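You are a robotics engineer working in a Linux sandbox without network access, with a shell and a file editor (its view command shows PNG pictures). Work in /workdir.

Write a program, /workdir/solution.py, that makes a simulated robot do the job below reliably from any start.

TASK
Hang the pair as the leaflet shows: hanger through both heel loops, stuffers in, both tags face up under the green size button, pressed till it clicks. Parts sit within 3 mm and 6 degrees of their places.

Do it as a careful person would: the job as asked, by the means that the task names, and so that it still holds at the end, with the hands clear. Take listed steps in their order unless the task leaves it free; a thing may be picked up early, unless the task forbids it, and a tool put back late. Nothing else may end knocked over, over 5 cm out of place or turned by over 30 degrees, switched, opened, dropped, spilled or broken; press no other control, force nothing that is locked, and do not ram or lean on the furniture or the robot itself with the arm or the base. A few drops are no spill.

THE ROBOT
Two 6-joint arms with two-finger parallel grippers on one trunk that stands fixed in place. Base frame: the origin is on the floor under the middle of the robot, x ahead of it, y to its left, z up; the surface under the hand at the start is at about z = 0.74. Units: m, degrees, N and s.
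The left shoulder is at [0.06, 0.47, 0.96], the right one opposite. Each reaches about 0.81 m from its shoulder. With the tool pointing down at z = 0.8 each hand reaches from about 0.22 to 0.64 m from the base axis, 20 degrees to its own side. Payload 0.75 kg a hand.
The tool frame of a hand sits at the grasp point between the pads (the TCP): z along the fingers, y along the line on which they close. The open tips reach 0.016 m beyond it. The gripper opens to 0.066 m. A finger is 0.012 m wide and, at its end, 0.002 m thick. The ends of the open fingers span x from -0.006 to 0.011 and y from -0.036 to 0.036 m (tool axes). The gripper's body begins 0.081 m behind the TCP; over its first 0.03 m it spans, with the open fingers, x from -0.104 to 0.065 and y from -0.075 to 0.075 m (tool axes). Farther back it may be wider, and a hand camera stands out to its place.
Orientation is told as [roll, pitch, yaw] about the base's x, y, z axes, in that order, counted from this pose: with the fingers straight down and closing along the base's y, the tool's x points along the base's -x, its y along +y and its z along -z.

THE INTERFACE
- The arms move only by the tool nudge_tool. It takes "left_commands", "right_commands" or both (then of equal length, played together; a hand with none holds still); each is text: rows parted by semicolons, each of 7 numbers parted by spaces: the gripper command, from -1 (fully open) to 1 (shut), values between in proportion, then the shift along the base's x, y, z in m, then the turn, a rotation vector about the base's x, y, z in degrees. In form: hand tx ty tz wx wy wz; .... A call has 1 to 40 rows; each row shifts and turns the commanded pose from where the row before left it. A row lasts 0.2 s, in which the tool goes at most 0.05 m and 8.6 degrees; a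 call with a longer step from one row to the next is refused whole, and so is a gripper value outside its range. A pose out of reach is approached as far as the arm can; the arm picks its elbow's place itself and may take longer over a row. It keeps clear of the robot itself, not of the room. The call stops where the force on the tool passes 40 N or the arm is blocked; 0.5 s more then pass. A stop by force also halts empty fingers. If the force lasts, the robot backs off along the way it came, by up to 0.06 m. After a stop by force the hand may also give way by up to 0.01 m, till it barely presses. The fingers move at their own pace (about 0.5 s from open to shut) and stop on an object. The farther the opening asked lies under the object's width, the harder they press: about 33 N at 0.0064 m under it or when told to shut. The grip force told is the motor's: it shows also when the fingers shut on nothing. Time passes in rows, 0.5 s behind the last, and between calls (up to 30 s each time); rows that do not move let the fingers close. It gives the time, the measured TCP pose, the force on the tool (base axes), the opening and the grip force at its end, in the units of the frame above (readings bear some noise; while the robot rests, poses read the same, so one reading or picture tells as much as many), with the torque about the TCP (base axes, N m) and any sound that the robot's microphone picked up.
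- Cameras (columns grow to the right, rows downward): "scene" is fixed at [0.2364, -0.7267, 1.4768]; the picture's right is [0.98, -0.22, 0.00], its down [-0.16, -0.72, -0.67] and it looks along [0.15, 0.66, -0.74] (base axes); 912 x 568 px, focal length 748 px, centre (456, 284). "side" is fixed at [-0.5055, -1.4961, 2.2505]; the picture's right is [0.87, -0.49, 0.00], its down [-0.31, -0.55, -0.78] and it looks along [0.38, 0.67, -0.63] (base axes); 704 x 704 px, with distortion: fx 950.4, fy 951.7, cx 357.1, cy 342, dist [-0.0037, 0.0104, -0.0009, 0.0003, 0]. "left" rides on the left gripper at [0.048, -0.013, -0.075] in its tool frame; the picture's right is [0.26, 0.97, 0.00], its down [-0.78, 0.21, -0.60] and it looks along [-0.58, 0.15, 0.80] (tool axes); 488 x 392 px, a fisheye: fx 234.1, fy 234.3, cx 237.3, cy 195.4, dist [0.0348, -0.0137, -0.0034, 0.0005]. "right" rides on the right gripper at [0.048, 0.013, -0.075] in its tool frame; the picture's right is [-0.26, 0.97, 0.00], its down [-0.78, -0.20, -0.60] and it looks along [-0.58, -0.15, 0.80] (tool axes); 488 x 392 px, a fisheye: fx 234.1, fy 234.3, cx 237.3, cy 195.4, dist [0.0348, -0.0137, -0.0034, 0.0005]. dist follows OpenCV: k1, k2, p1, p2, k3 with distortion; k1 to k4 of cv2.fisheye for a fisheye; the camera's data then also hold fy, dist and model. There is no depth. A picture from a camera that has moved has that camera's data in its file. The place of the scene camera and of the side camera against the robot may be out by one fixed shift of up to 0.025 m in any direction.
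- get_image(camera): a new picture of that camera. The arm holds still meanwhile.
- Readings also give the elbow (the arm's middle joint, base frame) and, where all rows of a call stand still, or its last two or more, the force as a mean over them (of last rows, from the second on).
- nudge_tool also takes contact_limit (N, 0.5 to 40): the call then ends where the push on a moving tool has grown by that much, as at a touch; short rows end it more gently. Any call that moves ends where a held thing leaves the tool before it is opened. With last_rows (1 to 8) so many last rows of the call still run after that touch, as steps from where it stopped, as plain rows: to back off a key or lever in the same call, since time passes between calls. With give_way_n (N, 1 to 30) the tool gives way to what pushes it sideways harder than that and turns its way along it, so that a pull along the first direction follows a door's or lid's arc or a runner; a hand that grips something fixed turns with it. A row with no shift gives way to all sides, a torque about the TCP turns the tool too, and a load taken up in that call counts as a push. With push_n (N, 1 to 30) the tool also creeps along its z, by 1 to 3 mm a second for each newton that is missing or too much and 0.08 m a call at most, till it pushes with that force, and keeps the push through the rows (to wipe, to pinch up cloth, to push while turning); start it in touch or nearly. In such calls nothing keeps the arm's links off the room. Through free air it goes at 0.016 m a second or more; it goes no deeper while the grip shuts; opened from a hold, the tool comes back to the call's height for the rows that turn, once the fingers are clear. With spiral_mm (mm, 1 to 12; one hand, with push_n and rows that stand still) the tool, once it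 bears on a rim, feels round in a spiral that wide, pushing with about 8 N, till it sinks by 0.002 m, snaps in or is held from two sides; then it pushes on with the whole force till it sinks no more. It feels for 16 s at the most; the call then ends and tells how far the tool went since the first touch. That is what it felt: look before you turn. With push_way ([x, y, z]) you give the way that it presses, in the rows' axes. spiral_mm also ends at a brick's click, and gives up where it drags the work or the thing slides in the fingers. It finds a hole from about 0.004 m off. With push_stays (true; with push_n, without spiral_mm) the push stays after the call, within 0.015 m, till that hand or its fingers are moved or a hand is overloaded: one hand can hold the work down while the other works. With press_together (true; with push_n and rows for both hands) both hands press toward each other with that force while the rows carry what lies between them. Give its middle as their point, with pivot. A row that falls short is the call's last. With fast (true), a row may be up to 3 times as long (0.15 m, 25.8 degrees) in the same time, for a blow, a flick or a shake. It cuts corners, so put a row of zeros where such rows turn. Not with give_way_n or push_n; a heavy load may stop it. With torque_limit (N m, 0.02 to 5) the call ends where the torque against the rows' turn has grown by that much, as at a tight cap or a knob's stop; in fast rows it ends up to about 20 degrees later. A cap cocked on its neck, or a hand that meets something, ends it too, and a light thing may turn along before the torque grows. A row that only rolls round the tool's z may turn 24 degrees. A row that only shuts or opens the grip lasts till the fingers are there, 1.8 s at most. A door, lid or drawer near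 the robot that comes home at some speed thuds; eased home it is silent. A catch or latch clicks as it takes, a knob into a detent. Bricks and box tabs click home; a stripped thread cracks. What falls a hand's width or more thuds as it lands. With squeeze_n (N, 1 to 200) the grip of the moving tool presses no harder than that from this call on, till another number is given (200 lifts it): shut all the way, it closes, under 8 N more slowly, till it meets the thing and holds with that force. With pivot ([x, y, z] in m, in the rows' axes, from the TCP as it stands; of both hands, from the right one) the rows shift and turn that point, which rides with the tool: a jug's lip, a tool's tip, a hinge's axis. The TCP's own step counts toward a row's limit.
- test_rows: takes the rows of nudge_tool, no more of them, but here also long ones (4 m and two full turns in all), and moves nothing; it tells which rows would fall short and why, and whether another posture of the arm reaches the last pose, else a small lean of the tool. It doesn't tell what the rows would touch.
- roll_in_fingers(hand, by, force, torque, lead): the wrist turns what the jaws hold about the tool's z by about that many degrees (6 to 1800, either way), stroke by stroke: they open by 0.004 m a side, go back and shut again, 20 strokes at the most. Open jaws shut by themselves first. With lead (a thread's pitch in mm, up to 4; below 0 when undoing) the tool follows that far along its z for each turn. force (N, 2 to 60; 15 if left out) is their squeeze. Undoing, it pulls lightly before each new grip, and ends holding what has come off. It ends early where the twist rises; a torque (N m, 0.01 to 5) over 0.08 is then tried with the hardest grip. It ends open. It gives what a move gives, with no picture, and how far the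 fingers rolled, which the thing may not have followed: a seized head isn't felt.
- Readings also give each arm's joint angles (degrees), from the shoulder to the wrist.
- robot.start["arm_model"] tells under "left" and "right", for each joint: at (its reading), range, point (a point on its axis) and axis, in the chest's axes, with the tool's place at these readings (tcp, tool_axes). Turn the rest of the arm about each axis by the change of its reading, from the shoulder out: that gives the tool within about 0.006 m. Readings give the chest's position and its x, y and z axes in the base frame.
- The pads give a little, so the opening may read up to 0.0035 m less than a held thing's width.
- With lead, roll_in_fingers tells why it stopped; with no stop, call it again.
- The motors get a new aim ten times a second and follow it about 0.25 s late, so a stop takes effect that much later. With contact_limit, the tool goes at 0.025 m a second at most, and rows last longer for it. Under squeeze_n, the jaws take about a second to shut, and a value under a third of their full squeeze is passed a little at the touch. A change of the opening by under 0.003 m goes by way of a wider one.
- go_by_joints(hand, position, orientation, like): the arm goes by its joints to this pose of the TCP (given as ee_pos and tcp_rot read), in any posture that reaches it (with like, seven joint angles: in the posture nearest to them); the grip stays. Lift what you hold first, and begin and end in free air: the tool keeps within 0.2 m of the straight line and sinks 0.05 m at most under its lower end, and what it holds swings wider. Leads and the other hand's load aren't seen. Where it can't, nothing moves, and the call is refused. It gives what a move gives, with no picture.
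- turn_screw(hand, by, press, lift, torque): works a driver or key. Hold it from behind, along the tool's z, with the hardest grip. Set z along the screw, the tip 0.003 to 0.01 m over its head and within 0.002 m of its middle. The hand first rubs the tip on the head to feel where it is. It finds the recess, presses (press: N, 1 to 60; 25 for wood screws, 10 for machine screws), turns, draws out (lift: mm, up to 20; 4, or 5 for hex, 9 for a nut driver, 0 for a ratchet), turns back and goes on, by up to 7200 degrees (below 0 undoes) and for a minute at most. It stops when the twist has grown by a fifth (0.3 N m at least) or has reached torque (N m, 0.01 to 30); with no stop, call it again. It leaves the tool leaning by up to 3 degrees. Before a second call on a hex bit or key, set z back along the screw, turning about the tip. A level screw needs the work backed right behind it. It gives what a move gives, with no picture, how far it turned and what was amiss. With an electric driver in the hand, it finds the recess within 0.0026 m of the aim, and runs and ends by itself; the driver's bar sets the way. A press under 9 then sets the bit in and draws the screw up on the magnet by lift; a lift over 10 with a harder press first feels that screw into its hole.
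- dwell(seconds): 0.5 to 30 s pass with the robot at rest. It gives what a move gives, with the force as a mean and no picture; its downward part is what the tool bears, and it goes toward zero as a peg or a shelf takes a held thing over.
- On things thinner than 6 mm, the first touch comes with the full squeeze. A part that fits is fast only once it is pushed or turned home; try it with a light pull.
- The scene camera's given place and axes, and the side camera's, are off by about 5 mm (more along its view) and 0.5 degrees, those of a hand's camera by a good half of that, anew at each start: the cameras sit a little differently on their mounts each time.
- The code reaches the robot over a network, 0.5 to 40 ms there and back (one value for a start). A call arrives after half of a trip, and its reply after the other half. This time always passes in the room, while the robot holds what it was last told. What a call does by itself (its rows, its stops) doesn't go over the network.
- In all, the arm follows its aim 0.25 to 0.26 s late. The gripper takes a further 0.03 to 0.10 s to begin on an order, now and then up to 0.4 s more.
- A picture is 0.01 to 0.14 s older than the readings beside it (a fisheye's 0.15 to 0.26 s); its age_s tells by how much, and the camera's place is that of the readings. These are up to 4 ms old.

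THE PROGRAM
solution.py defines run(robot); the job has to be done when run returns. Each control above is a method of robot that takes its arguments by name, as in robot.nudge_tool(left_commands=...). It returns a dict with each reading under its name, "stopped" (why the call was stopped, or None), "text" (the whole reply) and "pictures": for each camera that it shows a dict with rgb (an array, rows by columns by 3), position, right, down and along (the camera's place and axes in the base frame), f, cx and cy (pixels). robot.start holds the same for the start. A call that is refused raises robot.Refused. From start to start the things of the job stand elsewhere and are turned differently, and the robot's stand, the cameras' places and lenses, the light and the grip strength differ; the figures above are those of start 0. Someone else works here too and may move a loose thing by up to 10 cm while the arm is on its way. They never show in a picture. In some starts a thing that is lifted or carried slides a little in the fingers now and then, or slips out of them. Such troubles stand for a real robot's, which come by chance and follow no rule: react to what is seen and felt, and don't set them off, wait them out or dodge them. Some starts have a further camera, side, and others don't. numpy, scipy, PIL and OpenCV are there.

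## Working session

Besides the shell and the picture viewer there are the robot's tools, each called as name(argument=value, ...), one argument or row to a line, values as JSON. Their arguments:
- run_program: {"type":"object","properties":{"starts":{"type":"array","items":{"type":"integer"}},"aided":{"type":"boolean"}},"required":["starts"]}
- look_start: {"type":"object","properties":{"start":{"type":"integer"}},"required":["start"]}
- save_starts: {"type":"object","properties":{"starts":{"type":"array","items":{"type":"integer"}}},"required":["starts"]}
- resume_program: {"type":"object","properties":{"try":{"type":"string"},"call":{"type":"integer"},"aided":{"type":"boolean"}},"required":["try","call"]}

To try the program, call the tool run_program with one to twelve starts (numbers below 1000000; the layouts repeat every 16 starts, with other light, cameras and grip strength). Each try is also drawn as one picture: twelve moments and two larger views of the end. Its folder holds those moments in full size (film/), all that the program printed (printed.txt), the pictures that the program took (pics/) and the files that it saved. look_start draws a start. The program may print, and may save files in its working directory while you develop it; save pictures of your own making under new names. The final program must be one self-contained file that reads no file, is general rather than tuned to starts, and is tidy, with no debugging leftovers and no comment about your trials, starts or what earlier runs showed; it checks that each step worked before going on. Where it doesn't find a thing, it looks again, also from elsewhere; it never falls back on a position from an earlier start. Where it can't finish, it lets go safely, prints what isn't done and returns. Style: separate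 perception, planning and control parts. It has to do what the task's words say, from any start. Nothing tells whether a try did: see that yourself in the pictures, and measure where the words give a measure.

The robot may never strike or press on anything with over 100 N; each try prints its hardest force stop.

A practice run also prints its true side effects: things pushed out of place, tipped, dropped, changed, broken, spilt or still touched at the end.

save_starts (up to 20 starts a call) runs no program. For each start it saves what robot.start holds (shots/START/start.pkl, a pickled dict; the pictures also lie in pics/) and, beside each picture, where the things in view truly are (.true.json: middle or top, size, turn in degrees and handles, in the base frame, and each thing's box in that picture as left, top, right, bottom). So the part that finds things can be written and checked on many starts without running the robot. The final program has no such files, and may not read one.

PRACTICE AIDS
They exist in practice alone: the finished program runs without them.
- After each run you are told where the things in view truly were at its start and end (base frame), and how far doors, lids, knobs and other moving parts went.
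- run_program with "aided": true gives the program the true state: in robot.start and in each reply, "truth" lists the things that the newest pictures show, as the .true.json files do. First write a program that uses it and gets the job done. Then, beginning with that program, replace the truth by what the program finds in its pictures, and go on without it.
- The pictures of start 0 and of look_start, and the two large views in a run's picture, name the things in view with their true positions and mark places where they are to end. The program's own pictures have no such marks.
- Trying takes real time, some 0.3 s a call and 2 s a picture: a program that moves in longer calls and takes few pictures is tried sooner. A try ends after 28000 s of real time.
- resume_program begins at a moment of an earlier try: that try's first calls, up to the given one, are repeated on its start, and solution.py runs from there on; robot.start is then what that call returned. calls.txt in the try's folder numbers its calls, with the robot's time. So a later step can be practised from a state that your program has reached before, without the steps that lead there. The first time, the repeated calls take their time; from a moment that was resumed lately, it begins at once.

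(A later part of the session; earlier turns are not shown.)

```bash
cd /workdir && cat src/00_head.py src/10_arm.py src/20_mesh.py
```

```text
"""Hang a pair of trainers on a studded hanger, as the leaflet shows.

The file has four parts: models (arm, parts), perception (edge fitting into one Gaussian
estimate of arms, cameras and things), planning (grasps, relays, paths) and control (moves,
visual servoing, the steps of the job).  Lengths are in metres and angles in radians, except
in the shapes of the parts (millimetres) and where a name or comment says degrees.
"""
import os

os.environ.setdefault("OMP_NUM_THREADS", "1")
os.environ.setdefault("OPENBLAS_NUM_THREADS", "1")

import collections
import itertools
import math
import re
from dataclasses import dataclass, field, replace

import cv2
import numpy as np
from scipy.spatial import ConvexHull
from scipy.spatial.transform import Rotation

MM = 0.001
DEG = math.pi / 180
TABLE_Z = 0.74
HANDS = ("left", "right")
UP = np.array([0.0, 0.0, 1.0])


# ======================================================================================
# Geometry
# ======================================================================================

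def rot(vector):
    """Rotation matrix of a rotation vector."""
    return cv2.Rodrigues(np.asarray(vector, float))[0]


def rotvec(matrix):
    return Rotation.from_matrix(matrix).as_rotvec()


def rot_x(a):
    c, s = math.cos(a), math.sin(a)
    return np.array([[1, 0, 0], [0, c, -s], [0, s, c]])


def rot_y(a):
    c, s = math.cos(a), math.sin(a)
    return np.array([[c, 0, s], [0, 1, 0], [-s, 0, c]])


def rot_z(a):
    c, s = math.cos(a), math.sin(a)
    return np.array([[c, -s, 0], [s, c, 0], [0, 0, 1]])


def frame(position=(0, 0, 0), rotation=None):
    pose = np.eye(4)
    pose[:3, 3] = position
    if rotation is not None:
        pose[:3, :3] = rotation
    return pose


def flat(x, y, z=0.0, yaw=0.0):
    """A level pose."""
    return frame((x, y, z), rot_z(yaw))


def inverse(pose):
    return frame(-pose[:3, :3].T @ pose[:3, 3], pose[:3, :3].T)


def apply(pose, points):
    return np.asarray(points) @ pose[:3, :3].T + pose[:3, 3]


def shifted(pose, shift):
    return frame(pose[:3, 3] + shift, pose[:3, :3])


def raised(pose, height):
    return shifted(pose, UP * height)


def twisted(pose, twist):
    """The pose shifted by twist[:3] and turned about its own origin by twist[3:]."""
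    return frame(pose[:3, 3] + twist[:3], rot(twist[3:]) @ pose[:3, :3])


def settled(pose, stance):
    """The pose tipped by the least turn, and set as high, to lie as the stance does."""
    up = pose[:3, :3] @ stance[2, :3]
    axis = np.cross(up, UP)
    tip = rot(unit(axis) * math.atan2(np.linalg.norm(axis), up[2]))
    return frame((*pose[:2, 3], stance[2, 3]), tip @ pose[:3, :3])


def twist_between(start, end):
    return np.r_[end[:3, 3] - start[:3, 3], rotvec(end[:3, :3] @ start[:3, :3].T)]


def yaw_of(pose):
    return math.atan2(pose[1, 0], pose[0, 0])


def tilt_of(pose):
    return math.acos(min(1.0, max(-1.0, pose[2, 2])))


def wrap(angle, period=2 * math.pi):
    return (angle + period / 2) % period - period / 2


def unit(vectors):
    return vectors / (np.linalg.norm(vectors, axis=-1, keepdims=True) + 1e-12)


def skew(v):
    return np.array([[0, -v[2], v[1]], [v[2], 0, -v[0]], [-v[1], v[0], 0]])


def lever(offset):
    """Maps a twist about one point to the same motion told about a point `offset` away."""
    matrix = np.eye(6)
    matrix[:3, 3:] = -skew(offset)
    return matrix


def orthonormal(matrix):
    u, _, vt = np.linalg.svd(matrix)
    return u @ vt


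# ======================================================================================
# Models: the arms
# ======================================================================================

SHOULDER = np.array([0.06, 0.47, 0.96])
UPPER_ARM = np.array([0.06, 0.0, 0.3])
FOREARM = 0.3
LONGEST_SPAN = 0.6045
HAND_LENGTH = 0.1997
FULL_GAP = 0.066
FINGERTIP = np.array([3.6, 0.0, 15.0]) * MM
TOOL_DOWN = np.diag([-1.0, 1.0, -1.0])

# Joint ranges that the plans keep to.  The elbow's lower end keeps the arm short of full stretch.
JOINT_LOW = np.array([-135, -100, 30, -110, 12, -171]) * DEG
JOINT_HIGH = np.array([135, 68.5, 170, 110, 122, 171]) * DEG


class Linkage:
    """Kinematics of one arm: waist, shoulder, elbow, forearm roll, wrist bend, wrist roll."""

    def __init__(self, hand):
        self.side = 1 if hand == "left" else -1
        self.shoulder = SHOULDER * (1, self.side, 1)

    def chain(self, joints):
        """The elbow, the wrist, the joint axes and the tool's pose."""
        waist = rot_z(joints[0])
        upper = waist @ rot_y(joints[1])
        fore = upper @ rot_y(joints[2]) @ rot_z(joints[3])
        tool = fore @ rot_y(joints[4]) @ rot_z(joints[5])
        elbow = self.shoulder + upper @ UPPER_ARM
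        wrist = elbow + FOREARM * fore[:, 2]
        axes = np.array([UP, waist[:, 1], waist[:, 1], fore[:, 2], fore[:, 1], tool[:, 2]])
        return elbow, wrist, axes, frame(wrist + HAND_LENGTH * tool[:, 2], tool)

    def forward(self, joints):
        return self.chain(joints)[3]

    def jacobian(self, joints):
        elbow, wrist, axes, tool = self.chain(joints)
        arms = tool[:3, 3] - np.array([self.shoulder, self.shoulder, elbow, wrist, wrist, wrist])
        return np.c_[np.cross(axes, arms), axes].T

    def weight_torques(self, joints):
        """About the torques that the arm's own weight puts on its joints."""
        elbow, wrist, axes, tool = self.chain(joints)
        pivots = np.array([self.shoulder, self.shoulder, elbow, wrist, wrist, wrist])
        links = [(7.8, (self.shoulder + elbow) / 2, 2), (7.4, (elbow + wrist) / 2, 3), (9.8, wrist + 0.07 * tool[:3, 2], 6)]
        return sum(np.sum(np.cross(centre - pivots, -weight * UP) * axes, axis=1) * (np.arange(6) < borne_by)
                   for weight, centre, borne_by in links)

    def solve(self, poses):
        """Joint angles for one tool pose or an array of them; stretched toward it if out of reach."""
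        wrist = poses[..., :3, 3] - HAND_LENGTH * poses[..., :3, 2] - self.shoulder
        upper, crank = np.linalg.norm(UPPER_ARM), math.atan2(UPPER_ARM[0], UPPER_ARM[2])
        span = np.clip(np.linalg.norm(wrist, axis=-1), 0.02, LONGEST_SPAN)
        waist = np.arctan2(wrist[..., 1], wrist[..., 0])
        elbow = np.arccos((span ** 2 - upper ** 2 - FOREARM ** 2) / (2 * upper * FOREARM)) + crank
        shoulder = (np.arctan2(np.hypot(wrist[..., 0], wrist[..., 1]), wrist[..., 2]) - crank
                    - np.arccos((span ** 2 + upper ** 2 - FOREARM ** 2) / (2 * upper * span)))
        cw, sw = np.cos(waist)[..., None], np.sin(waist)[..., None]
        cf, sf = np.cos(shoulder + elbow)[..., None], np.sin(shoulder + elbow)[..., None]
        out = cw * poses[..., 0, :3] + sw * poses[..., 1, :3]
        y = cw * poses[..., 1, :3] - sw * poses[..., 0, :3]
        x, z = cf * out - sf * poses[..., 2, :3], sf * out + cf * poses[..., 2, :3]
        return np.stack([waist, shoulder, elbow, np.arctan2(y[..., 2], x[..., 2]),
                         np.arccos(np.clip(z[..., 2], -1, 1)), np.arctan2(z[..., 1], -z[..., 0])], -1)


def joint_room(joints):
    """The least angle by which the joints lie inside their ranges."""
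    return np.minimum(joints - JOINT_LOW, JOINT_HIGH - joints).min(axis=-1)


def read_pose(reply, hand):
    turn = Rotation.from_euler("xyz", reply[hand + "_tcp_rot"], degrees=True).as_matrix()
    return frame(reply[hand + "_ee_pos"], turn @ TOOL_DOWN)


def camera_mount(hand):
    """Nominal pose of a hand's camera in the tool frame."""
    side = 1 if hand == "left" else -1
    axes = np.array([[0.2559 * side, -0.7756, -0.5771],
                     [0.9667, 0.2053 * side, 0.1527 * side],
                     [0.0, -0.5970, 0.8023]])
    return frame((0.048, -0.0125 * side, -0.075), orthonormal(axes))


# ======================================================================================
# Models: meshes
# ======================================================================================

# Colours of the materials; they are used relative to each other, so a colour cast does no harm.
PALETTE = {
    "table": (74, 107, 92), "white": (221, 215, 207), "metal": (169, 166, 172),
    "blue": (35, 60, 90), "black": (47, 46, 47), "wood": (144, 110, 77),
    "kraft": (207, 168, 114), "print": (105, 83, 70), "cloth": (155, 177, 199),
    "purple": (136, 120, 176), "lining": (52, 45, 81), "sole": (147, 144, 151),
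    "pulp": (135, 127, 114), "green": (32, 87, 44), "lit green": (79, 154, 94),
    "yellow": (198, 170, 52), "red": (181, 59, 59), "steel": (144, 140, 144), "unknown": (0, 0, 0),
    "bore": (14, 58, 26),
}
MATERIAL = {name: index for index, name in enumerate(PALETTE)}


class Mesh:
    """Triangles with materials, joined from lofts given in millimetres."""

    def __init__(self, lofts):
        starts = np.cumsum([0] + [len(v) for v, _, _ in lofts])
        self.vertices = np.vstack([v for v, _, _ in lofts]) * MM
        self.faces = np.vstack([f + s for (_, f, _), s in zip(lofts, starts)])
        self.materials = np.concatenate([m for _, _, m in lofts])
        a, b, c = self.vertices[self.faces].transpose(1, 0, 2)
        self.normals = unit(np.cross(b - a, c - a))
        self.offsets = np.sum(self.normals * a, axis=1)
        pairs = np.sort(self.faces[:, [0, 1, 1, 2, 2, 0]].reshape(-1, 2), axis=1)
        order = np.lexsort(pairs.T)
        self.edges = pairs[order[::2]]
        self.edge_faces = order.reshape(-1, 2) // 3
        one, other = self.edge_faces.T
        crease = np.sum(self.normals[one] * self.normals[other], axis=1) < 0.5
        self.marked = crease | (self.materials[one] != self.materials[other])
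        self.centre = (self.vertices.min(0) + self.vertices.max(0)) / 2
        self.radius = np.linalg.norm(self.vertices - self.centre, axis=1).max()

    def placed(self, pose):
        """The mesh at a pose, as a loft for joining it to others."""
        return apply(pose, self.vertices) / MM, self.faces, self.materials

    def surface(self, spacing):
        """Points all over the surface, about one in each cube of that side."""
        corners = self.vertices[self.faces]
        longest = np.linalg.norm(corners - np.roll(corners, 1, axis=1), axis=2).max(axis=1)
        steps = np.ceil(1.5 * longest / spacing).astype(int)
        clouds = []
        for count in np.unique(steps):
            a, b = np.triu_indices(count + 1)
            shares = np.c_[a, b - a, count - b] / count
            clouds.append((shares @ corners[steps == count]).reshape(-1, 3))
        points = np.vstack(clouds)
        points = points[np.argsort(-np.linalg.norm(points - self.centre, axis=1))]
        cubes = np.floor(points / spacing).astype(np.int64) @ (1, 1 << 16, 1 << 32)
        return points[np.unique(cubes, return_index=True)[1]]


def loft(rings, material, capped=True):
    """Closed surface through rings of points.  The material is one name, or one entry for
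    each of first cap, bands and last cap: a name, or a list of names round the ring.  Without
    caps the last ring joins the first."""
    rings = np.asarray(rings, float)
    count, size = rings.shape[:2]
    vertices = rings.reshape(-1, 3)
    here, ahead = np.arange(size), (np.arange(size) + 1) % size
    strips = []
    for k in range(count - 1 if capped else count):
        low, high = k * size, (k + 1) % count * size
        strips.append(np.r_[np.c_[low + here, low + ahead, high + ahead],
                            np.c_[low + here, high + ahead, high + here]])
    if capped:
        vertices = np.vstack([vertices, rings[0].mean(0), rings[-1].mean(0)])
        hub, last = np.full(size, count * size), (count - 1) * size
        strips = [np.c_[hub, ahead, here]] + strips + [np.c_[hub + 1, last + here, last + ahead]]
    names = [material] * len(strips) if isinstance(material, str) else material
    materials = [np.resize([MATERIAL[m] for m in np.atleast_1d(name)], len(strip))
                 for name, strip in zip(names, strips)]
    faces = np.vstack(strips)
    if np.linalg.det(vertices[faces]).sum() < 0:
        faces = faces[:, ::-1]
    return vertices, faces, np.concatenate(materials)


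def level(outline, z):
    outline = np.asarray(outline, float)
    return np.c_[outline, np.full(len(outline), z)]


def prism(outline, bottom, top, material):
    return loft([level(outline, bottom), level(outline, top)], material)


def pierced(outline, hole, bottom, top, material):
    """A plate with a hole; the two outlines have their points in matching order."""
    rings = [level(hole, bottom), level(outline, bottom), level(outline, top), level(hole, top)]
    return loft(rings, material, capped=False)


def box(x0, x1, y0, y1, bottom, top, material):
    return prism([(x0, y0), (x1, y0), (x1, y1), (x0, y1)], bottom, top, material)


def oval(x, y, half_x, half_y=None, power=2.0, size=16):
    angles = (np.arange(size) + 0.5) * 2 * math.pi / size
    round_ = np.c_[np.cos(angles), np.sin(angles)]
    shape = np.sign(round_) * np.abs(round_) ** (2 / power)
    outward = 2 / (1 + math.cos(math.pi / size))
    return shape * (half_x, half_y or half_x) * outward + (x, y)


def turned(x, y, profile, material, size=16):
    """Body of revolution from (radius, height) pairs."""
    return loft([level(oval(x, y, radius, size=size), z) for radius, z in profile], material)


def tube(path, radius, material, across=UP, size=8):
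    path = np.asarray(path, float)
    along = unit(np.gradient(path, axis=0))
    side = unit(np.cross(along, across))
    section = oval(0, 0, radius, size=size)
    rings = (path[:, None] + section[:, :1] * side[:, None]
             + section[:, 1:] * np.cross(along, side)[:, None])
    return loft(rings, material)


def mirrored(half):
    """A whole outline from its half on the side of positive y."""
    return list(half) + [(x, -y) for x, y in reversed(half)]
```

```bash
cd /workdir && awk 'length>120 {print FILENAME":"FNR": "length": "$0}' src/*.py
```

```text
src/10_arm.py:49: 124:         links = [(7.8, (self.shoulder + elbow) / 2, 2), (7.4, (elbow + wrist) / 2, 3), (9.8, wrist + 0.07 * tool[:3, 2], 6)]
src/30_camera.py:13: 123: LIT_OR_SHADED = PALETTE_FEATURES + np.multiply.outer((0, 0.25), np.outer(["green" in name for name in PALETTE], (1, 0, 0)))
src/50_eyes.py:138: 121:             return angle * (middle[2] > 0 and picture.shows(picture.project(middle[None]), -angle * picture.focal[0])[0])
src/50_eyes.py:188: 133:         sigma = sigmas((0.15, 0.15, 0.02), (0.02, 0.02, 1)) if thing.kind is HANGER else sigmas((0.45, 0.3, 0.02), (0.02, 0.02, 0.3))
src/50_eyes.py:252: 128:             poses.sort(key=lambda pose: -kind.wears(labels_at(picture, labels, apply(inverse(camera) @ pose, kind.hull))).sum())
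src/50_eyes.py:253: 122:             fit = fit_near(self.view(name), camera, kind.mesh, kind.roughness, poses[:100], sigmas((8, 8, 4), (7, 7, 10)))
src/60_plan.py:93: 121:     lengths = np.maximum(np.linalg.norm(twists[:, :3], axis=1), np.linalg.norm(twists[:, 3:], axis=1) * step / (7 * DEG))
src/60_plan.py:123: 123:     points = np.vstack([HAND_POINTS, finger_points(tool.gap)[::3]] + ([apply(load.local, load.kind.hull)] if load else []))
src/60_plan.py:241: 121:     grasps += [pinch(x, -2, heading, pitch, 0, 40, 4, 8) for x in (-22, -8) for heading in (0, 180) for pitch in pitches]
src/60_plan.py:363: 128:         return scene.latched if self.kind is BUTTON else distance < millimetres * MM and max(turn, tilt) < 2 * millimetres * DEG
src/60_plan.py:515: 122:             return extra[index] + min(np.min(picking_cost(tool, kind, leg.goal.pose, now) + from_above) for tool in tools)
src/60_plan.py:518: 125:             places, extra = self.free_places(thing, self.obstacles([thing], self.zones(self.open_steps())), stance, math.tau)
src/80_job.py:22: 122:             **dict.fromkeys(SHOES, Handling(25, (40, 0, 55), 50, drop=1, tolerance=1.5, accuracy=1.1, limit=1.8, lean=3)),
src/80_job.py:62: 121:         return [thing for thing in self.scene.things if not thing.found and (thing.parent is None or thing.parent.found)]
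src/80_job.py:239: 128:             if (slide > 4 * MM or max(turn, tilt) > 5 * DEG) and np.isinf(self.planner.placing_cost(thing, goal.track())).any():
src/80_job.py:295: 121:             arm.reach(hanger.pose @ flat(0, 0, 0, -turn) @ inverse(hanger.pose) @ arm.tool.pose, 0, tries=1, learn=False)
```

```bash
cd /workdir && cat src/30_camera.py
```

```text
# ======================================================================================
# Perception: pictures and the edges of models in them
# ======================================================================================

def shade_features(rgb):
    """Log brightness (weighted down, as shading changes it) and two log colour ratios."""
    logs = np.log(np.asarray(rgb, np.float32) + 14)
    return logs @ np.float32([[0.13, 0.71, -0.41], [0.19, -0.71, -0.41], [0.07, 0.0, 0.82]])


PALETTE_FEATURES = shade_features(list(PALETTE.values()))
# Where the table lies in shadow, the green button stands out from it by brightness more than by hue.
LIT_OR_SHADED = PALETTE_FEATURES + np.multiply.outer((0, 0.25), np.outer(["green" in name for name in PALETTE], (1, 0, 0)))


class Picture:
    """An image with its lens model; points are given in the camera's frame."""

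    def __init__(self, data):
        self.rgb = np.ascontiguousarray(data["rgb"])
        self.smooth = cv2.GaussianBlur(self.rgb.astype(np.float32), (0, 0), 0.6)
        self.features = shade_features(self.smooth)
        self.coarse_features = cv2.pyrDown(self.features)
        self.height, self.width = self.rgb.shape[:2]
        self.focal = np.array([data["f"], data.get("fy", data["f"])])
        self.centre = np.array([data["cx"], data["cy"]])
        self.fisheye = data.get("model") == "fisheye"
        self.dist = np.array(data.get("dist", np.zeros(5)), float)
        axes = np.array([data["right"], data["down"], data["along"]], float).T
        self.told_pose = frame(data["position"], orthonormal(axes))
        # From close by, a button's side looks as light as its top.
        self.looks = np.arange(len(MATERIAL))
        self.looks[MATERIAL["green"]] = MATERIAL["lit green" if self.fisheye else "green"]

    def _bend(self, angle):
        k, square = self.dist, angle * angle
        return 1 + square * (k[0] + square * (k[1] + square * (k[2] + square * k[3])))

    def _distort(self, plane):
        (x, y), k = plane.T, self.dist
        square = x * x + y * y
        gain = 1 + square * (k[0] + square * (k[1] + square * k[4]))
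        return np.c_[x * gain + 2 * k[2] * x * y + k[3] * (square + 2 * x * x),
                     y * gain + k[2] * (square + 2 * y * y) + 2 * k[3] * x * y]

    def project(self, points):
        if self.fisheye:
            radius = np.hypot(points[:, 0], points[:, 1]) + 1e-12
            angle = np.minimum(np.arctan2(radius, points[:, 2]), 1.5)
            plane = points[:, :2] * (angle * self._bend(angle) / radius)[:, None]
        else:
            plane = points[:, :2] / np.maximum(points[:, 2:], 1e-3)
            plane = self._distort(np.clip(plane, -1.5, 1.5))
        return plane * self.focal + self.centre

    def rays(self, pixels):
        bent = (np.asarray(pixels, float) - self.centre) / self.focal
        if self.fisheye:
            radius = np.hypot(bent[:, 0], bent[:, 1]) + 1e-12
            angle = radius
            for _ in range(4):
                angle = radius / self._bend(angle)
            return np.c_[bent * (np.sin(angle) / radius)[:, None], np.cos(angle)]
        plane = bent
        for _ in range(3):
            plane = plane + bent - self._distort(plane)
        return unit(np.c_[plane, np.ones(len(plane))])

    def shows(self, pixels, margin=4):
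        inside = np.all((pixels > margin) & (pixels < (self.width - margin, self.height - margin)), 1)
        if self.fisheye:
            inside &= np.linalg.norm(pixels - self.centre, axis=1) < 1.03 * self.focal[0] - margin
        return inside

    def colours(self, pixels):
        """Colours at a 2-D array of pixel places."""
        return cv2.remap(self.smooth, np.float32(pixels), None, cv2.INTER_LINEAR,
                         borderMode=cv2.BORDER_REPLICATE)


def cast(rays, bodies, ground):
    """Depth and material that rays from the camera meet.  Bodies are (mesh, pose) in the
    camera's frame, ground is the pose of the table's plane."""
    slope = rays @ ground[:3, 2]
    depth = np.where(slope < -0.05, (ground[:3, 3] @ ground[:3, 2]) / np.minimum(slope, -0.05), 9.0)
    material = np.where(depth < 9.0, MATERIAL["table"], MATERIAL["unknown"])
    for mesh, pose in bodies:
        centre = apply(pose, mesh.centre)
        near = np.flatnonzero(centre @ centre - np.maximum(rays @ centre, 0) ** 2 < mesh.radius ** 2)
        eye = inverse(pose)[:3, 3]
        heights = mesh.normals @ eye - mesh.offsets
        front = np.flatnonzero(heights > 1e-7)
        if not len(near) or not len(front):
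            continue
        corners = (mesh.vertices - eye)[mesh.faces[front]]
        walls = np.float32(unit(np.cross(np.roll(corners, -1, axis=1), corners)).transpose(1, 2, 0))
        for chunk in np.array_split(near, 1 + len(near) * len(front) // 60000):
            local = np.float32(rays[chunk] @ pose[:3, :3])
            inside = np.minimum(np.minimum(local @ walls[0], local @ walls[1]), local @ walls[2])
            ray, face = np.divmod(np.flatnonzero(inside > -1e-7), len(front))
            face = front[face]
            reach = heights[face] / np.maximum(-np.sum(local[ray] * mesh.normals[face], 1), 1e-9)
            order = np.argsort(-reach)
            ray, face, reach = chunk[ray[order]], face[order], reach[order]
            closer = reach < depth[ray]
            depth[ray[closer]] = reach[closer]
            material[ray[closer]] = mesh.materials[face[closer]]
    return depth, material


class Outline:
    """Points along the edges of one body that should show as a change of material."""

    def __init__(self, view, mesh, pose, spacing=2.0, most=260):
        picture, bodies = view.picture, view.bodies + [(mesh, pose)]
        front = mesh.normals @ inverse(pose)[:3, 3] > mesh.offsets
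        one, other = front[mesh.edge_faces.T]
        edges = mesh.edges[(one != other) | (mesh.marked & one)]
        ends = apply(pose, mesh.vertices)[edges]
        lengths = np.linalg.norm(np.diff(unit(ends), axis=1)[:, 0], axis=1) * picture.focal[0]
        run = np.cumsum(lengths)
        marks = np.arange(0.3, run[-1], max(spacing, run[-1] / (4 * most)))
        index = np.searchsorted(run, marks)
        share = (1 - (run[index] - marks) / lengths[index])[:, None]
        points = ends[index, 0] * (1 - share) + ends[index, 1] * share
        pixels = picture.project(points)
        keep = np.flatnonzero(picture.shows(pixels))
        along = unit(ends[index, 1] - ends[index, 0])
        normals = unit(picture.project(points + 1e-4 * along) - pixels) @ [[0, 1], [-1, 0]]
        depth, _ = cast(unit(points[keep]), bodies, view.ground)
        keep = keep[depth > np.linalg.norm(points[keep], axis=1) - 0.7 * MM]
        sides = np.vstack([pixels[keep] - 1.3 * normals[keep], pixels[keep] + 1.3 * normals[keep]])
        pairs = view.materials(picture.rays(sides), bodies).reshape(2, -1).T
        useful = np.flatnonzero((pairs[:, 0] != pairs[:, 1]) & np.all(pairs != MATERIAL["unknown"], 1))
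        if len(useful) > most:
            useful = useful[np.linspace(0, len(useful) - 1, most).astype(int)]
        keep = keep[useful]
        self.picture, self.pairs = picture, pairs[useful]
        self.points = apply(inverse(pose), points[keep])
        self.pixels, self.normals = pixels[keep], normals[keep]
        self.offsets = self.strengths = None

    def __len__(self):
        return len(self.points)

    def scan(self, reach):
        """Finds, across each edge, how well every place matches the expected contrast."""
        steps = np.arange(-reach - 2, reach + 3)
        lines = self.pixels[:, None] + steps[:, None] * self.normals[:, None]
        along = 0.8 * (self.normals @ [[0, 1], [-1, 0]])[:, None]
        colours = (self.picture.colours(lines - along) + self.picture.colours(lines + along)) / 2
        features = shade_features(colours)
        change = features[:, 2:] - features[:, :-2]
        expected = (LIT_OR_SHADED[:, self.pairs[:, 1]] - LIT_OR_SHADED[:, self.pairs[:, 0]])[:, :, None]
        match = np.maximum(np.sum(change * unit(expected), axis=3), 0)
        agreement = match / (np.linalg.norm(change, axis=2) + 1e-6)
        quality = np.max(agreement ** 2 * np.tanh(match / (0.03 + 0.25 * np.linalg.norm(expected, axis=3))), axis=0)
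        slope = np.linalg.norm(colours[:, 2:] - colours[:, :-2], axis=2)
        before, peak, after = slope[:, :-2], slope[:, 1:-1], slope[:, 2:]
        crest = (peak >= before) & (peak > after)
        self.offsets = steps[2:-2] + np.where(
            crest, 0.5 * (after - before) / np.maximum(2 * peak - before - after, 1e-6), 0)
        self.strengths = quality[:, 1:-1] * crest
        return self

    def moved(self, pose):
        """How far each point has gone across its edge with the body at this pose."""
        return np.sum((self.picture.project(apply(pose, self.points)) - self.pixels) * self.normals, 1)

    def matches(self, pose, width):
        """Misfit in pixels of each point to its likeliest edge, and the weight of that."""
        gaps = self.offsets - self.moved(pose)[:, None]
        weights = self.strengths * np.exp(-0.5 * (gaps / width) ** 2)
        best = np.argmax(weights, axis=1)[:, None]
        return np.take_along_axis(gaps, best, 1)[:, 0], np.take_along_axis(weights, best, 1)[:, 0]

    def gradient(self, pose):
        """Pixels across each edge for a twist of the body in its own frame."""
        points = apply(pose, self.points)
        base = self.picture.project(points)
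        across = np.array([np.sum((self.picture.project(points + 1e-5 * axis) - base) * self.normals, 1)
                           for axis in pose[:3, :3].T]).T / 1e-5
        return np.c_[across, np.cross(self.points, across)]

    def shift_scores(self, reach, coarse=1):
        """Mean edge match of the outline for every shift up to reach steps of coarse pixels."""
        features = self.picture.coarse_features if coarse > 1 else self.picture.features
        size = (2 * reach + 1, 2 * reach + 1)
        total = np.zeros(size, np.float32)
        chosen = np.linspace(0, len(self) - 1, min(len(self), 110)).astype(int)
        for pixel, normal, pair in zip(self.pixels[chosen] / coarse, self.normals[chosen], self.pairs[chosen]):
            a, b = (cv2.getRectSubPix(features, size, tuple(map(float, pixel + s * normal)))
                    for s in (-1.3, 1.3))
            expected = PALETTE_FEATURES[pair[1]] - PALETTE_FEATURES[pair[0]]
            contrast = math.sqrt(expected @ expected)
            change = b - a
            match = np.maximum(change.reshape(-1, 3) @ (expected / contrast), 0).reshape(size)
            agreement = match * match / (np.einsum("ijk,ijk->ij", change, change) + 1e-9)
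            total += agreement * np.tanh(match / (0.04 + 0.3 * contrast))
        return total / len(chosen)


GOOD_MATCH, SURE_MATCH = 0.27, 0.45


@dataclass
class View:
    """A picture and what is expected in it, in the camera's frame.  If given, `is_plain` tells of
    points in the table's plane whether bare table shows there."""
    picture: Picture
    ground: np.ndarray
    bodies: list
    is_plain: object = None

    def materials(self, rays, bodies):
        depth, materials = cast(rays, bodies, self.ground)
        if self.is_plain:
            materials[(materials == MATERIAL["table"]) & ~self.is_plain(rays * depth[:, None])] = MATERIAL["unknown"]
        return self.picture.looks[materials]

    def outline(self, mesh, pose):
        return Outline(self, mesh, pose)


class EdgeFit:
    """The pose of a mesh that best matches a picture, given the covariance `spread` of a guess.

    `information` and `pull` are the picture's evidence on the twist from the guess, `score` is
    the mean match of the `count` visible edge points, `surprise` the twist's squared distance."""

    FEWEST = 14

    def __init__(self, view, mesh, guess, spread, roughness, start=np.zeros(6)):
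        self.view, self.mesh, self.guess, self.spread = view, mesh, guess, spread
        self.twist, self.score, self.surprise = start, 0.0, 0.0
        self.information, self.pull = np.zeros((6, 6)), np.zeros(6)
        self.pixel = np.linalg.norm(apply(guess, mesh.centre)) / view.picture.focal[0]
        self.slack = roughness / self.pixel
        self.outline = view.outline(mesh, self.pose)
        self.width, self.other_starts = 1.0, []

    @property
    def pose(self):
        return self.guess @ frame(self.twist[:3], rot(self.twist[3:]))

    @property
    def count(self):
        return len(self.outline)

    @property
    def merit(self):
        """The score, less what few points may score by chance."""
        return self.score - 0.6 / math.sqrt(self.count + 1)

    def _blurs(self, spread):
        """The main twists of a covariance, and how many pixels the edges move with each."""
        values, vectors = np.linalg.eigh(spread)
        root = vectors * np.sqrt(np.maximum(values, 0))
        _, pixels, ways = np.linalg.svd(self.outline.gradient(self.pose) @ root, full_matrices=False)
        return ways @ root.T, pixels / math.sqrt(self.count)

    def search(self):
        """Slides the outline over the picture to where it matches best, and notes from where
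        else to start for the twists that no sliding makes up for."""
        if self.count < self.FEWEST:
            return self
        self.width = np.linalg.norm(self._blurs(self.spread)[1])
        if self.width < 1.5:
            return self
        middle = self.outline.points.mean(axis=0)
        pixels = self.view.picture.project(apply(self.pose, middle + 1e-5 * np.eye(4, 3, -1)))
        slope = (pixels[1:] - pixels[0]).T / 1e-5 @ lever(middle)[:3]
        scatter = slope @ self.spread @ slope.T + np.eye(2)
        gain = self.spread @ slope.T @ np.linalg.inv(scatter)
        twists, blurs = self._blurs(self.spread - gain @ slope @ self.spread)
        self.width = np.linalg.norm(blurs)
        self.other_starts = [times * twist for times in (1.2, -1.2, 2.4, -2.4)
                             for twist, blur in zip(twists[:2], blurs) if abs(times) * blur > 3.5]
        reach = 3 * math.sqrt(np.linalg.eigvalsh(scatter)[1])
        coarse = 2 if reach > 14 and self.mesh.radius / self.pixel > 28 else 1
        reach = int(min(reach / coarse + 1, 45))
        scores = cv2.GaussianBlur(self.outline.shift_scores(reach, coarse), (0, 0),
                                  float(np.clip(0.4 * self.width / coarse, 0.5, 2.0)))
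        shifts = coarse * (np.argwhere(np.ones_like(scores))[:, ::-1] - reach)
        merit = scores.ravel() * np.exp(-0.02 * np.sum((shifts @ np.linalg.inv(scatter)) * shifts, axis=1))
        self.twist, self.score = self.twist + gain @ shifts[np.argmax(merit)], merit.max()
        return self

    def refine(self):
        """Draws the edges onto those of the picture, with an ever narrower window."""
        narrowest = max(1.0, self.slack)
        width = float(np.clip(1.3 * self.width, 1.6 * narrowest, 8.0))
        while self.count >= self.FEWEST:
            if np.abs(self.outline.moved(self.pose)).mean() > 1.5:
                self.outline = self.view.outline(self.mesh, self.pose)
                if self.count < self.FEWEST:
                    break
            self.outline.scan(int(2 * width + 3))
            for _ in range(2):
                self._step(width)
            if width == narrowest:
                self.score = self.outline.matches(self.pose, width)[1].mean()
                self.surprise = self.twist @ np.linalg.solve(self.spread, self.twist)
                return self
            width = max(narrowest, width / 1.5)
        self.score = 0.0
        return self

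    def _step(self, width):
        """One Gauss-Newton step.  Each kind of edge may be biased, as blur and glare shift it."""
        gaps, weights = self.outline.matches(self.pose, width)
        gradient = self.outline.gradient(self.pose)
        low, high = self.outline.pairs.T
        kinds = np.minimum(low, high) * len(MATERIAL) + np.maximum(low, high)
        biases = (kinds[:, None] == np.unique(kinds)) * np.sign(high - low)[:, None]
        columns = np.c_[gradient, biases * math.hypot(0.25, 0.5 * self.slack)]
        weighted = columns.T * (weights / (0.8 * width) ** 2)
        normal, pull = weighted @ columns, weighted @ (gaps + gradient @ self.twist)
        hidden = normal[:6, 6:] @ np.linalg.inv(normal[6:, 6:] + np.eye(len(pull) - 6))
        self.information = normal[:6, :6] - hidden @ normal[6:, :6]
        self.pull = pull[:6] - hidden @ pull[6:]
        self.twist = self.spread @ np.linalg.solve(np.eye(6) + self.information @ self.spread, self.pull)


def best_fit(view, mesh, guess, spread, roughness):
    """Fits from further starts until one fit is sure."""
    best = EdgeFit(view, mesh, guess, spread, roughness).search().refine()
    for start in list(best.other_starts):
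        if best.merit > SURE_MATCH:
            break
        fit = EdgeFit(view, mesh, guess, spread, roughness, start).search().refine()
        best = max(best, fit, key=lambda one: one.merit - 0.003 * one.surprise)
    return best
```

```bash
cd /workdir && cat src/25_parts.py src/45_detect.py
```

```text
# ======================================================================================
# Models: the parts (millimetres)
# ======================================================================================

def finger_mesh(side, material, grow=0.0):
    """One finger in the tool frame, with its tip at y = 0."""
    sections = [(15.0, -1.4, 8.7, 0.0, 1.4), (-38.3, -20.7, 19.2, 5.4, 24.8),
                (-46.1, -23.5, 26.2, 6.2, 26.3), (-50.2, -25.0, 27.5, 6.6, 26.3),
                (-58.6, -28.1, 24.0, 7.4, 26.3)]
    rings = [level([(back - grow, side * (inner - grow)), (front + grow, side * (inner - grow)),
                    (front + grow, side * (outer + grow)), (back - grow, side * (outer + grow))], z)
             for z, back, front, inner, outer in sections]
    rings[0][:, 2] += grow
    return Mesh([loft(rings, material), box(-24, 26, side * 3, side * 26, -90, -53, "unknown")])


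def hand_mesh():
    """The gripper's rail, its rear housing, the camera and the wrist, in the tool frame."""
    return Mesh([box(-36, 26, -76, 76, -108, -81, "unknown"), box(-116, -36, -28, 28, -140, -90, "unknown"),
                 box(26, 66, -25, 25, -102, -72, "unknown"), box(-45, 38, -38, 38, -235, -104, "unknown")])


def jig_mesh():
    """Origin on the table under the middle of the pins, x toward the shoes."""
    base = [(-92, -60), (-2.4, -60), (-2.4, 60), (-92, 60)]
    lofts = [loft([level(base, 0), level(base, 5.3)], ["unknown", "table", "metal"]),
             box(-71.6, -12.6, -19.4, 19.4, 5.3, 62, "blue"),
             box(-82, 6.7, -24, 24, 62, 70, "white")]
    for side in (-1, 1):
        lofts += [box(-41, -15.3, side * 24.2, side * 50, 62, 74, "white"),
                  turned(0, side * 13, [(2.6, 70.01), (2.6, 78), (1.2, 81)], "steel", 10)]
    return Mesh(lofts)


def hanger_mesh():
    """Origin under the plate between its holes, x toward the bar."""
    plate = np.array([(17, 0), (17, 13), (17, 22.1), (8, 22.1), (3, 22.1), (-6, 22.1), (-9.3, 17.4),
                      (-12.7, 12.8), (-16, 8.1), (-16, 0), (-3.5, 0), (3.5, 0)])
    hole = np.roll(oval(0, 13, 3.15, size=12), 1, axis=0)
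    hook = [(-56 - 13 * math.sin(a), 13 * math.cos(a) - 13) for a in np.linspace(0, math.pi, 9)]
    lofts = [prism(mirrored([(-16, 8.1), (-38, 8.1), (-44, 2.5)]), 0, 4, "black"),
             tube([(18, -60, 2), (18, 60, 2)], 1.9, "black"),
             tube(level([(-43, 0)] + hook + [(-50.2, -26)], 2), 1.9, "black", size=6),
             turned(-28.1, 0, [(3.4, 4), (3.4, 14.4), (1.6, 18)], "black", 10)]
    for side in (-1, 1):
        lofts += [pierced(plate * (1, side), hole * (1, side), 0, 4, "black"),
                  turned(18, side * 60, [(1.9, 0.7), (1.9, 6.2)], "black", 8)]
    return Mesh(lofts)


def tag_mesh(material):
    """Origin under the hole, the tail toward -x."""
    outline = mirrored([(9.2, 4), (9.2, 17.8), (7, 20), (0, 20), (-12, 20), (-46.7, 20), (-48.9, 17.8)])
    lofts = [pierced(outline, oval(0, 0, 4.3, size=14), 0, 1, material)]
    if material == "kraft":
        lofts.append(prism(oval(-24.8, 0, 13.3, size=20), 1, 1.05, "print"))
    else:
        lofts.append(box(-31, -21, -13.5, 13.5, 1, 1.05, "steel"))
    return Mesh(lofts)


def rest_mesh():
    """The board with the pedestals of the tags and the hanger."""
    return Mesh([box(-39.8, 39.8, -130, 130, 0, 7.7, "wood"), box(-20, 20, -45, -25, 7.7, 22, "wood"),
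                 box(-20, 20, -110, -90, 7.7, 22, "wood"), box(-36, 30, 57, 73, 7.7, 22, "wood")])


def button_mesh(side, top):
    """Origin under the middle, where the hole is."""
    return Mesh([turned(0, 0, [(3.4, 0), (9.3, 0), (9.3, 15.4), (8.5, 16)], ["bore", top, side, top, top])])


def stuffer_mesh():
    """Origin under the middle, x along the longer width."""
    profile = [(3.5, 0), (0, 4.2), (0, 57), (1.3, 61.3), (4.9, 64)]
    return Mesh([loft([level(oval(0, 0, 19.8 - inset, 15.4 - inset, 2.38, 20), z)
                       for inset, z in profile], "pulp")])


# The left shoe's skin: rings from the sole up over the collar and down to the insole.  A row
# holds a ring's Fourier terms: x in cos 0..3, sin 1..2; y in sin 1..4, cos 0..2; z in cos 0..4.
SHOE_X = [(88.5, 83.1, 1.4, -1.5, -0.5, -0.3), (86.7, 84.0, 1.7, 1.0, -1.3, -0.1),
          (88.3, 82.4, -0.2, 0.3, -0.6, 0.1), (86.2, 77.9, -0.3, 2.1, -1.1, 0.3),
          (69.3, 67.1, 2.4, -1.7, -0.5, 0.3), (57.2, 48.0, -1.1, 0.6, 0.4, -0.1),
          (47.2, 38.0, 0.6, -2.0, 0.0, -0.4), (44.4, 37.1, -0.8, -1.6, -0.9, -0.3),
          (42.7, 34.4, 0.8, -1.1, 0.2, -0.2), (44.9, 30.0, 2.3, 0.9, 0.1, 0.3),
          (48.0, 31.5, 0.0, -1.5, 0.0, 0.0)]
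SHOE_Y = [(32.7, 6.1, 5.7, -1.6, -1.0, 0.7, 0.8), (38.3, 2.5, 7.1, -1.7, 0.2, -0.4, -1.2),
          (36.1, 2.0, 6.6, -2.2, 0.3, -0.6, -1.1), (34.9, 1.1, 5.0, -2.9, 0.0, -0.3, -1.6),
          (34.1, 3.5, 5.7, 1.0, 0.3, 0.2, -1.1), (29.8, 2.1, 7.9, 0.8, 0.1, -0.1, -0.2),
          (28.1, -0.7, 0.8, -0.6, 0.2, 0.2, 0.2), (28.5, 0.5, 1.1, 0.2, -0.1, 0.3, -0.1),
          (23.3, 1.4, 1.1, 0.2, -0.1, -0.2, 0.3), (21.2, 0.9, 2.2, 0.4, -0.3, 0.0, -0.2),
          (21.6, 0.0, 2.4, 0.0, 0.0, 0.0, 0.0)]
SHOE_Z = [(3.2, 4.6, 1.6, 0.2, 0.2), (5.7, 2.3, 2.9, 1.8, 1.0), (19.5, -2.5, 3.1, 1.2, 0.1),
          (30.2, -3.0, 7.8, -2.8, -2.7), (39.4, 2.1, 3.7, 0.0, 0.4), (60.8, -1.6, -2.0, -2.4, 0.8),
          (66.6, 5.0, 7.2, -1.3, -2.0), (68.5, 6.9, 9.5, 1.0, -1.7), (73.7, 3.7, 7.1, 1.4, -1.3),
          (69.6, 4.3, 8.1, 0.9, -0.7), (20.0, 0.0, 0.0, 0.0, 0.0)]
SHOE_LOOP = [(4.9, 43.6), (4.1, 60.6), (-3.5, 67.6), (-6.4, 70.4), (-7.1, 77.0), (-2.6, 82.2),
             (3.4, 81.6), (6.6, 77.4), (7.7, 69.6), (8.4, 58.1)]
SHOE_STRAP = [(93.0, -30.5, 35.2), (92.6, -30.6, 60.3), (93.7, -18.1, 73.2), (96.6, 0.9, 75.1),
              (94.2, 20.6, 71.5), (91.6, 32.2, 59.2), (91.9, 34.9, 37.1)]


def shoe_mesh(side):
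    """Origin on the table under the heel loop, x toward the toe; side is 1 for the left shoe."""
    size = 28
    angles = np.outer(np.arange(5), np.arange(size)) * 2 * math.pi / size
    cos, sin = np.cos(angles), np.sin(angles)
    rings = np.stack([SHOE_X @ np.r_[cos[:4], sin[1:3]], side * (SHOE_Y @ np.r_[sin[1:], cos[:3]]),
                      SHOE_Z @ cos], axis=-1)

    def heel(width, rear, front, border=1):
        return [rear if k < width else "unknown" if k < width + border else front
                for k in np.abs(np.arange(size) + 0.5 - size / 2)]

    collar = heel(10, "purple", "cloth")
    skin = loft(rings, ["unknown", "sole", "sole", heel(4, "purple", "cloth", 3), "cloth", "cloth", "cloth",
                        collar, collar, collar, heel(10, "lining", "unknown"), "lining"])
    path = np.array(SHOE_LOOP)
    out = unit(np.gradient(path, axis=0)) @ [[0, 0.5], [-0.5, 0]]
    loop = loft([[(a[0], -4.8, a[1]), (a[0], 4.8, a[1]), (b[0], 4.8, b[1]), (b[0], -4.8, b[1])]
                 for a, b in zip(path + out, path - out)], "cloth")
    path = np.array(SHOE_STRAP) * (1, side, 1)
    out = unit((path - (0, 0, 30)) * (0, 1, 1))
    half = 9 * ((1, 0, 0) - 0.38 * out * np.maximum(out[:, 2:], 0.3))
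    strap = loft(np.stack([path - half, path + half, path + half - 5 * out, path - half - 5 * out], 1), "cloth")
    return Mesh([skin, loop, strap])


@dataclass(eq=False)
class Kind:
    """A sort of thing: its shape, the materials to look for, the turn after which it looks the
    same, how far the shape may be off the real one, how high its axis is if it lies on its side, and
    how much less well than others it stands out from the table."""
    name: str
    mesh: Mesh
    colours: tuple
    period: float = 2 * math.pi
    roughness: float = 0.25 * MM
    lying_height: float = 0.0
    faintness: float = 0.0
    skin: np.ndarray = field(init=False)
    hull: np.ndarray = field(init=False)

    def __post_init__(self):
        self.skin = self.mesh.surface(1.5 * MM)
        self.hull = self.mesh.surface(max(4 * MM, self.mesh.radius / 12))

    def wears(self, labels):
        """Which of these materials are its colours."""
        return np.isin(labels, [MATERIAL[colour] for colour in self.colours])

    def stances(self):
        """The poses in which it rests on a level surface, each with the turn that leaves its outline alike."""
        lying = frame(self.lying_height * UP, rot_x(math.pi / 2)), math.pi
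        return [(np.eye(4), self.period)] + [lying] * (self.lying_height > 0)

    def reversal(self):
        """The half turn about its middle that swaps its head and its foot."""
        return frame(2 * self.mesh.centre[2] * UP, rot_y(math.pi))


ROUND = 1e-6
JIG = Kind("jig", jig_mesh(), ("blue", "white", "metal"), roughness=0.35 * MM)
REST = Kind("rest", rest_mesh(), ("wood", "kraft"), roughness=0.5 * MM)
HANGER = Kind("hanger", hanger_mesh(), ("black",))
KRAFT_TAG = Kind("kraft tag", tag_mesh("kraft"), ("kraft",))
BARCODE_TAG = Kind("barcode tag", tag_mesh("white"), ("white",))
LEFT_SHOE, RIGHT_SHOE = (Kind(name, shoe_mesh(side), ("cloth", "purple", "lining"), roughness=0.5 * MM, faintness=0.08)
                         for name, side in (("left shoe", 1), ("right shoe", -1)))
STUFFER = Kind("stuffer", stuffer_mesh(), ("pulp",), period=math.pi, lying_height=15.4 * MM)
BUTTON = Kind("green button", button_mesh("green", "lit green"), ("green", "lit green"), period=ROUND,
              lying_height=9.3 * MM, faintness=0.11)
OTHER_BUTTONS = [Kind(colour + " button", button_mesh(colour, colour), (colour,), period=ROUND)
                 for colour in ("yellow", "red")]
SHOES, TAGS = (LEFT_SHOE, RIGHT_SHOE), (KRAFT_TAG, BARCODE_TAG)

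FINGERS = [finger_mesh(side, "black") for side in (-1, 1)]
FINGER_MASKS = [finger_mesh(side, "unknown", grow=0.5) for side in (-1, 1)]
HAND = hand_mesh()
# The rail of the fingers, which covers the foot of the hand camera's picture.
RAIL_MASK = Mesh([box(-40, -34, -300, 300, -110, -56.5, "unknown")])

# The robot's own deck, which overhangs the table.
DECK_EDGE, DECK_TOP = 0.18, 0.835
DECK = Mesh([box(-200, DECK_EDGE / MM, -600, 600, 785, DECK_TOP / MM, "unknown")])


def place(x, y, z, yaw=0):
    """A level pose given in millimetres and degrees."""
    return flat(x * MM, y * MM, z * MM, yaw * DEG)


# Where the rest offers its parts.
ON_REST = {HANGER: place(17.1, 65, 22), KRAFT_TAG: place(20, -35.3, 22), BARCODE_TAG: place(20, -100.3, 22)}


# ======================================================================================
# Perception: finding things by their colours
# ======================================================================================

class Grid:
    """Square cells over the part of the table that the arms reach."""

    LOW, HIGH = np.array([0.1, -0.8]), np.array([0.9, 0.8])

    def __init__(self, cell):
        self.cell = cell
        self.shape = tuple(np.round((self.HIGH - self.LOW) / cell).astype(int))

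    def centres(self, z):
        return level(self.LOW + (np.argwhere(np.ones(self.shape)) + 0.5) * self.cell, z)

    def index(self, points):
        cells = np.clip(((points[..., :2] - self.LOW) / self.cell).astype(int), 0, np.array(self.shape) - 1)
        return cells[..., 0], cells[..., 1]


SEARCH_GRID, FINE_GRID = Grid(4 * MM), Grid(2 * MM)


def height_map(bodies):
    """The top of bodies, given as (kind, pose), over the fine grid; zero where there is none."""
    heights = np.zeros(FINE_GRID.shape, np.float32)
    for kind, pose in bodies:
        points = apply(pose, kind.skin)
        np.maximum.at(heights, FINE_GRID.index(points), np.float32(points[:, 2]))
    return heights


def label_materials(view, camera):
    """The likeliest material of each pixel, with the colours taken relative to the table's;
    'unknown' where a body of the view covers it."""
    picture = view.picture
    rows, columns = np.mgrid[1:picture.height:3, 1:picture.width:3]
    pixels = np.c_[columns.ravel(), rows.ravel()]
    rays = picture.rays(pixels)
    depth, material = cast(rays, view.bodies, view.ground)
    covered = (material != MATERIAL["table"]) | ~picture.shows(pixels, 0)
    hits = apply(camera, rays * depth[:, None])
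    ahead = ~covered & (np.abs(hits[:, 0] - 0.5) < 0.3) & (np.abs(hits[:, 1]) < 0.6)
    table = PALETTE_FEATURES[MATERIAL["table"]]
    sample = np.vstack([picture.features[rows, columns].reshape(-1, 3)[ahead], table])
    greenest = sample[sample[:, 1] <= np.percentile(sample[:, 1], 35)]
    shade = np.float32([0.55, 1, 1])
    features = (picture.features - np.median(greenest, axis=0) + table).reshape(-1, 3) * shade
    palette = PALETTE_FEATURES[:MATERIAL["unknown"]] * shade
    closeness = features @ palette.T - 0.5 * np.sum(palette ** 2, axis=1)
    labels = np.uint8(np.argmax(closeness, axis=1).reshape(picture.height, picture.width))
    covered = cv2.resize(np.float32(covered.reshape(rows.shape)), labels.shape[::-1])
    labels[covered > 0] = MATERIAL["unknown"]
    return labels


def labels_at(picture, labels, points):
    """The labels of a picture at points in its camera's frame."""
    pixels = picture.project(points)
    shown = picture.shows(pixels) & (points[:, 2] > 0.03)
    found = np.full(len(points), MATERIAL["unknown"], np.uint8)
    found[shown] = labels[tuple(np.int32(pixels[shown, ::-1] + 0.5).T)]
    return found


def seen_from_above(picture, camera, labels, z):
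    """The labels of a picture laid on the level plane at that height."""
    return labels_at(picture, labels, apply(inverse(camera), SEARCH_GRID.centres(z))).reshape(SEARCH_GRID.shape)


def colour_spots(picture, camera, labels, kind, area):
    """Places in an area of the grid where a patch of the kind's colours and size stands out, the
    plainest first."""
    size = np.ptp(kind.mesh.vertices, axis=0)
    laid = seen_from_above(picture, camera, labels, TABLE_Z + 0.6 * size[2])
    mask = np.float32(kind.wears(laid))
    blur = 0.4 * math.sqrt(size[0] * size[1]) / SEARCH_GRID.cell
    response = cv2.GaussianBlur(mask, (0, 0), blur) - cv2.GaussianBlur(mask, (0, 0), 2.5 * blur)
    peaks = area & (response == cv2.dilate(response, np.ones((int(3 * blur) | 1,) * 2))) & (response > 0.08)
    spots = SEARCH_GRID.centres(TABLE_Z)[peaks.ravel()]
    spots = spots[np.argsort(-response[peaks])]
    return spots[(spots[:, 0] > DECK_EDGE) & (spots[:, 0] < 0.8)]


def poses_at(spot, mesh, stance, period):
    """A mesh in a stance with its middle over a spot, turned in steps small enough for a fit."""
    turns = math.ceil(period * mesh.radius / max(min(0.025, 0.6 * mesh.radius), 0.2 * mesh.radius))
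    centred = flat(*-apply(stance, mesh.centre)[:2]) @ stance
    return [flat(*spot[:2], TABLE_Z, yaw) @ centred for yaw in np.arange(turns) * period / turns]


def lowered(kind, pose, heights):
    """The pose in which a part comes to rest on a height map, if it only sinks and tips."""
    points, middle = apply(pose, kind.hull), apply(pose, kind.mesh.centre)
    lifts = np.maximum(heights[FINE_GRID.index(points)], TABLE_Z) - points[:, 2]
    planes = ConvexHull(np.c_[(points - middle)[:, :2], lifts]).equations
    planes = planes[planes[:, 2] > 0.01]
    *normal, offset = planes[np.argmax(planes[:, 3] / planes[:, 2])]
    return frame(middle - UP * offset / normal[2], rot(np.cross(UP, normal))) @ frame(-middle) @ pose


def landings(kind, spot, heights):
    """Poses near a spot in which a part may lie on top of other things, or lean on them."""
    steps = np.linspace(-0.1, 0.1, 9 if kind.mesh.radius > 0.05 else 13)
    level_poses = [pose for shift in itertools.product(steps, steps) for stance in kind.stances()
                   for pose in poses_at(spot[:2] + shift, kind.mesh, *stance)]
    rested = [(pose, lowered(kind, pose, heights)) for pose in level_poses]
    return [rest for pose, rest in rested if np.abs(rest - pose).max() > 2 * MM and tilt_of(rest @ inverse(pose)) < 0.7]


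def fit_near(view, camera, mesh, roughness, poses, sigma):
    """The best fit of a mesh that lies near one of these poses, by deviations in the room's axes."""
    fits = [EdgeFit(view, mesh, inverse(camera) @ pose, spread_about(frame(mesh.centre, pose[:3, :3].T), sigma),
                    roughness).search() for pose in poses]
    fits.sort(key=lambda fit: -fit.merit)
    return max((fit.refine() for fit in fits[:4 + len(fits) // 12]), key=lambda fit: fit.merit)


class TableMap:
    """Which cells of the table have been seen bare, and for each viewpoint which lay behind
    something strange."""

    TALLEST = 0.3

    def __init__(self):
        self.bare = np.zeros(SEARCH_GRID.shape, bool)
        self.plain = np.ones(SEARCH_GRID.shape, bool)
        self.strange = []

    def add(self, picture, camera, labels):
        laid = seen_from_above(picture, camera, labels, TABLE_Z)
        bare = np.isin(laid, [MATERIAL[name] for name in ("table", "green", "lit green")])
        self.bare |= cv2.erode(np.uint8(bare), np.ones((3, 3))) > 0
        self.strange.append((camera[:3, 3], np.uint8(~bare & (laid != MATERIAL["unknown"]))))
        self._mark_plain()

    def explain(self, points):
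        """What lay behind a known body, given by its points, is strange no more."""
        for eye, cells in self.strange:
            shadow = eye + (points - eye) * (eye[2] - TABLE_Z) / np.maximum(eye[2] - points[:, 2:], 0.01)
            outline = cv2.convexHull(np.c_[SEARCH_GRID.index(shadow)[::-1]].astype(np.int32))
            cv2.fillConvexPoly(cells, outline, 0)
            cv2.polylines(cells, [outline], True, 0, 3)
        self._mark_plain()

    def _mark_plain(self):
        self.plain = (cv2.dilate(np.uint8(self.support()), np.ones((11, 11))) > 0) & (self.heights() == TABLE_Z)

    def support(self):
        """The cells that belong to the table's top."""
        if not self.bare.any():
            return self.bare
        _, patches, stats, _ = cv2.connectedComponentsWithStats(np.uint8(self.bare))
        cells = np.argwhere(patches == 1 + np.argmax(stats[1:, cv2.CC_STAT_AREA]))
        return cv2.fillConvexPoly(np.zeros(self.bare.shape, np.uint8), cv2.convexHull(cells[:, ::-1]), 1) > 0

    def heights(self):
        """A cautious height for whatever else stands on the table or behind it."""
        beyond_edge = np.maximum.accumulate(self.support(), axis=0)
        strange = np.any([cells for _, cells in self.strange], axis=0)
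        blocked = cv2.morphologyEx(np.uint8(strange & ~self.bare & beyond_edge), cv2.MORPH_OPEN, np.ones((5, 5)))
        _, patches, stats, _ = cv2.connectedComponentsWithStats(blocked)
        tall = np.minimum(self.TALLEST, 2 * SEARCH_GRID.cell * np.sqrt(stats[:, cv2.CC_STAT_AREA]))
        return TABLE_Z + np.where(patches > 0, tall[patches], 0)
```

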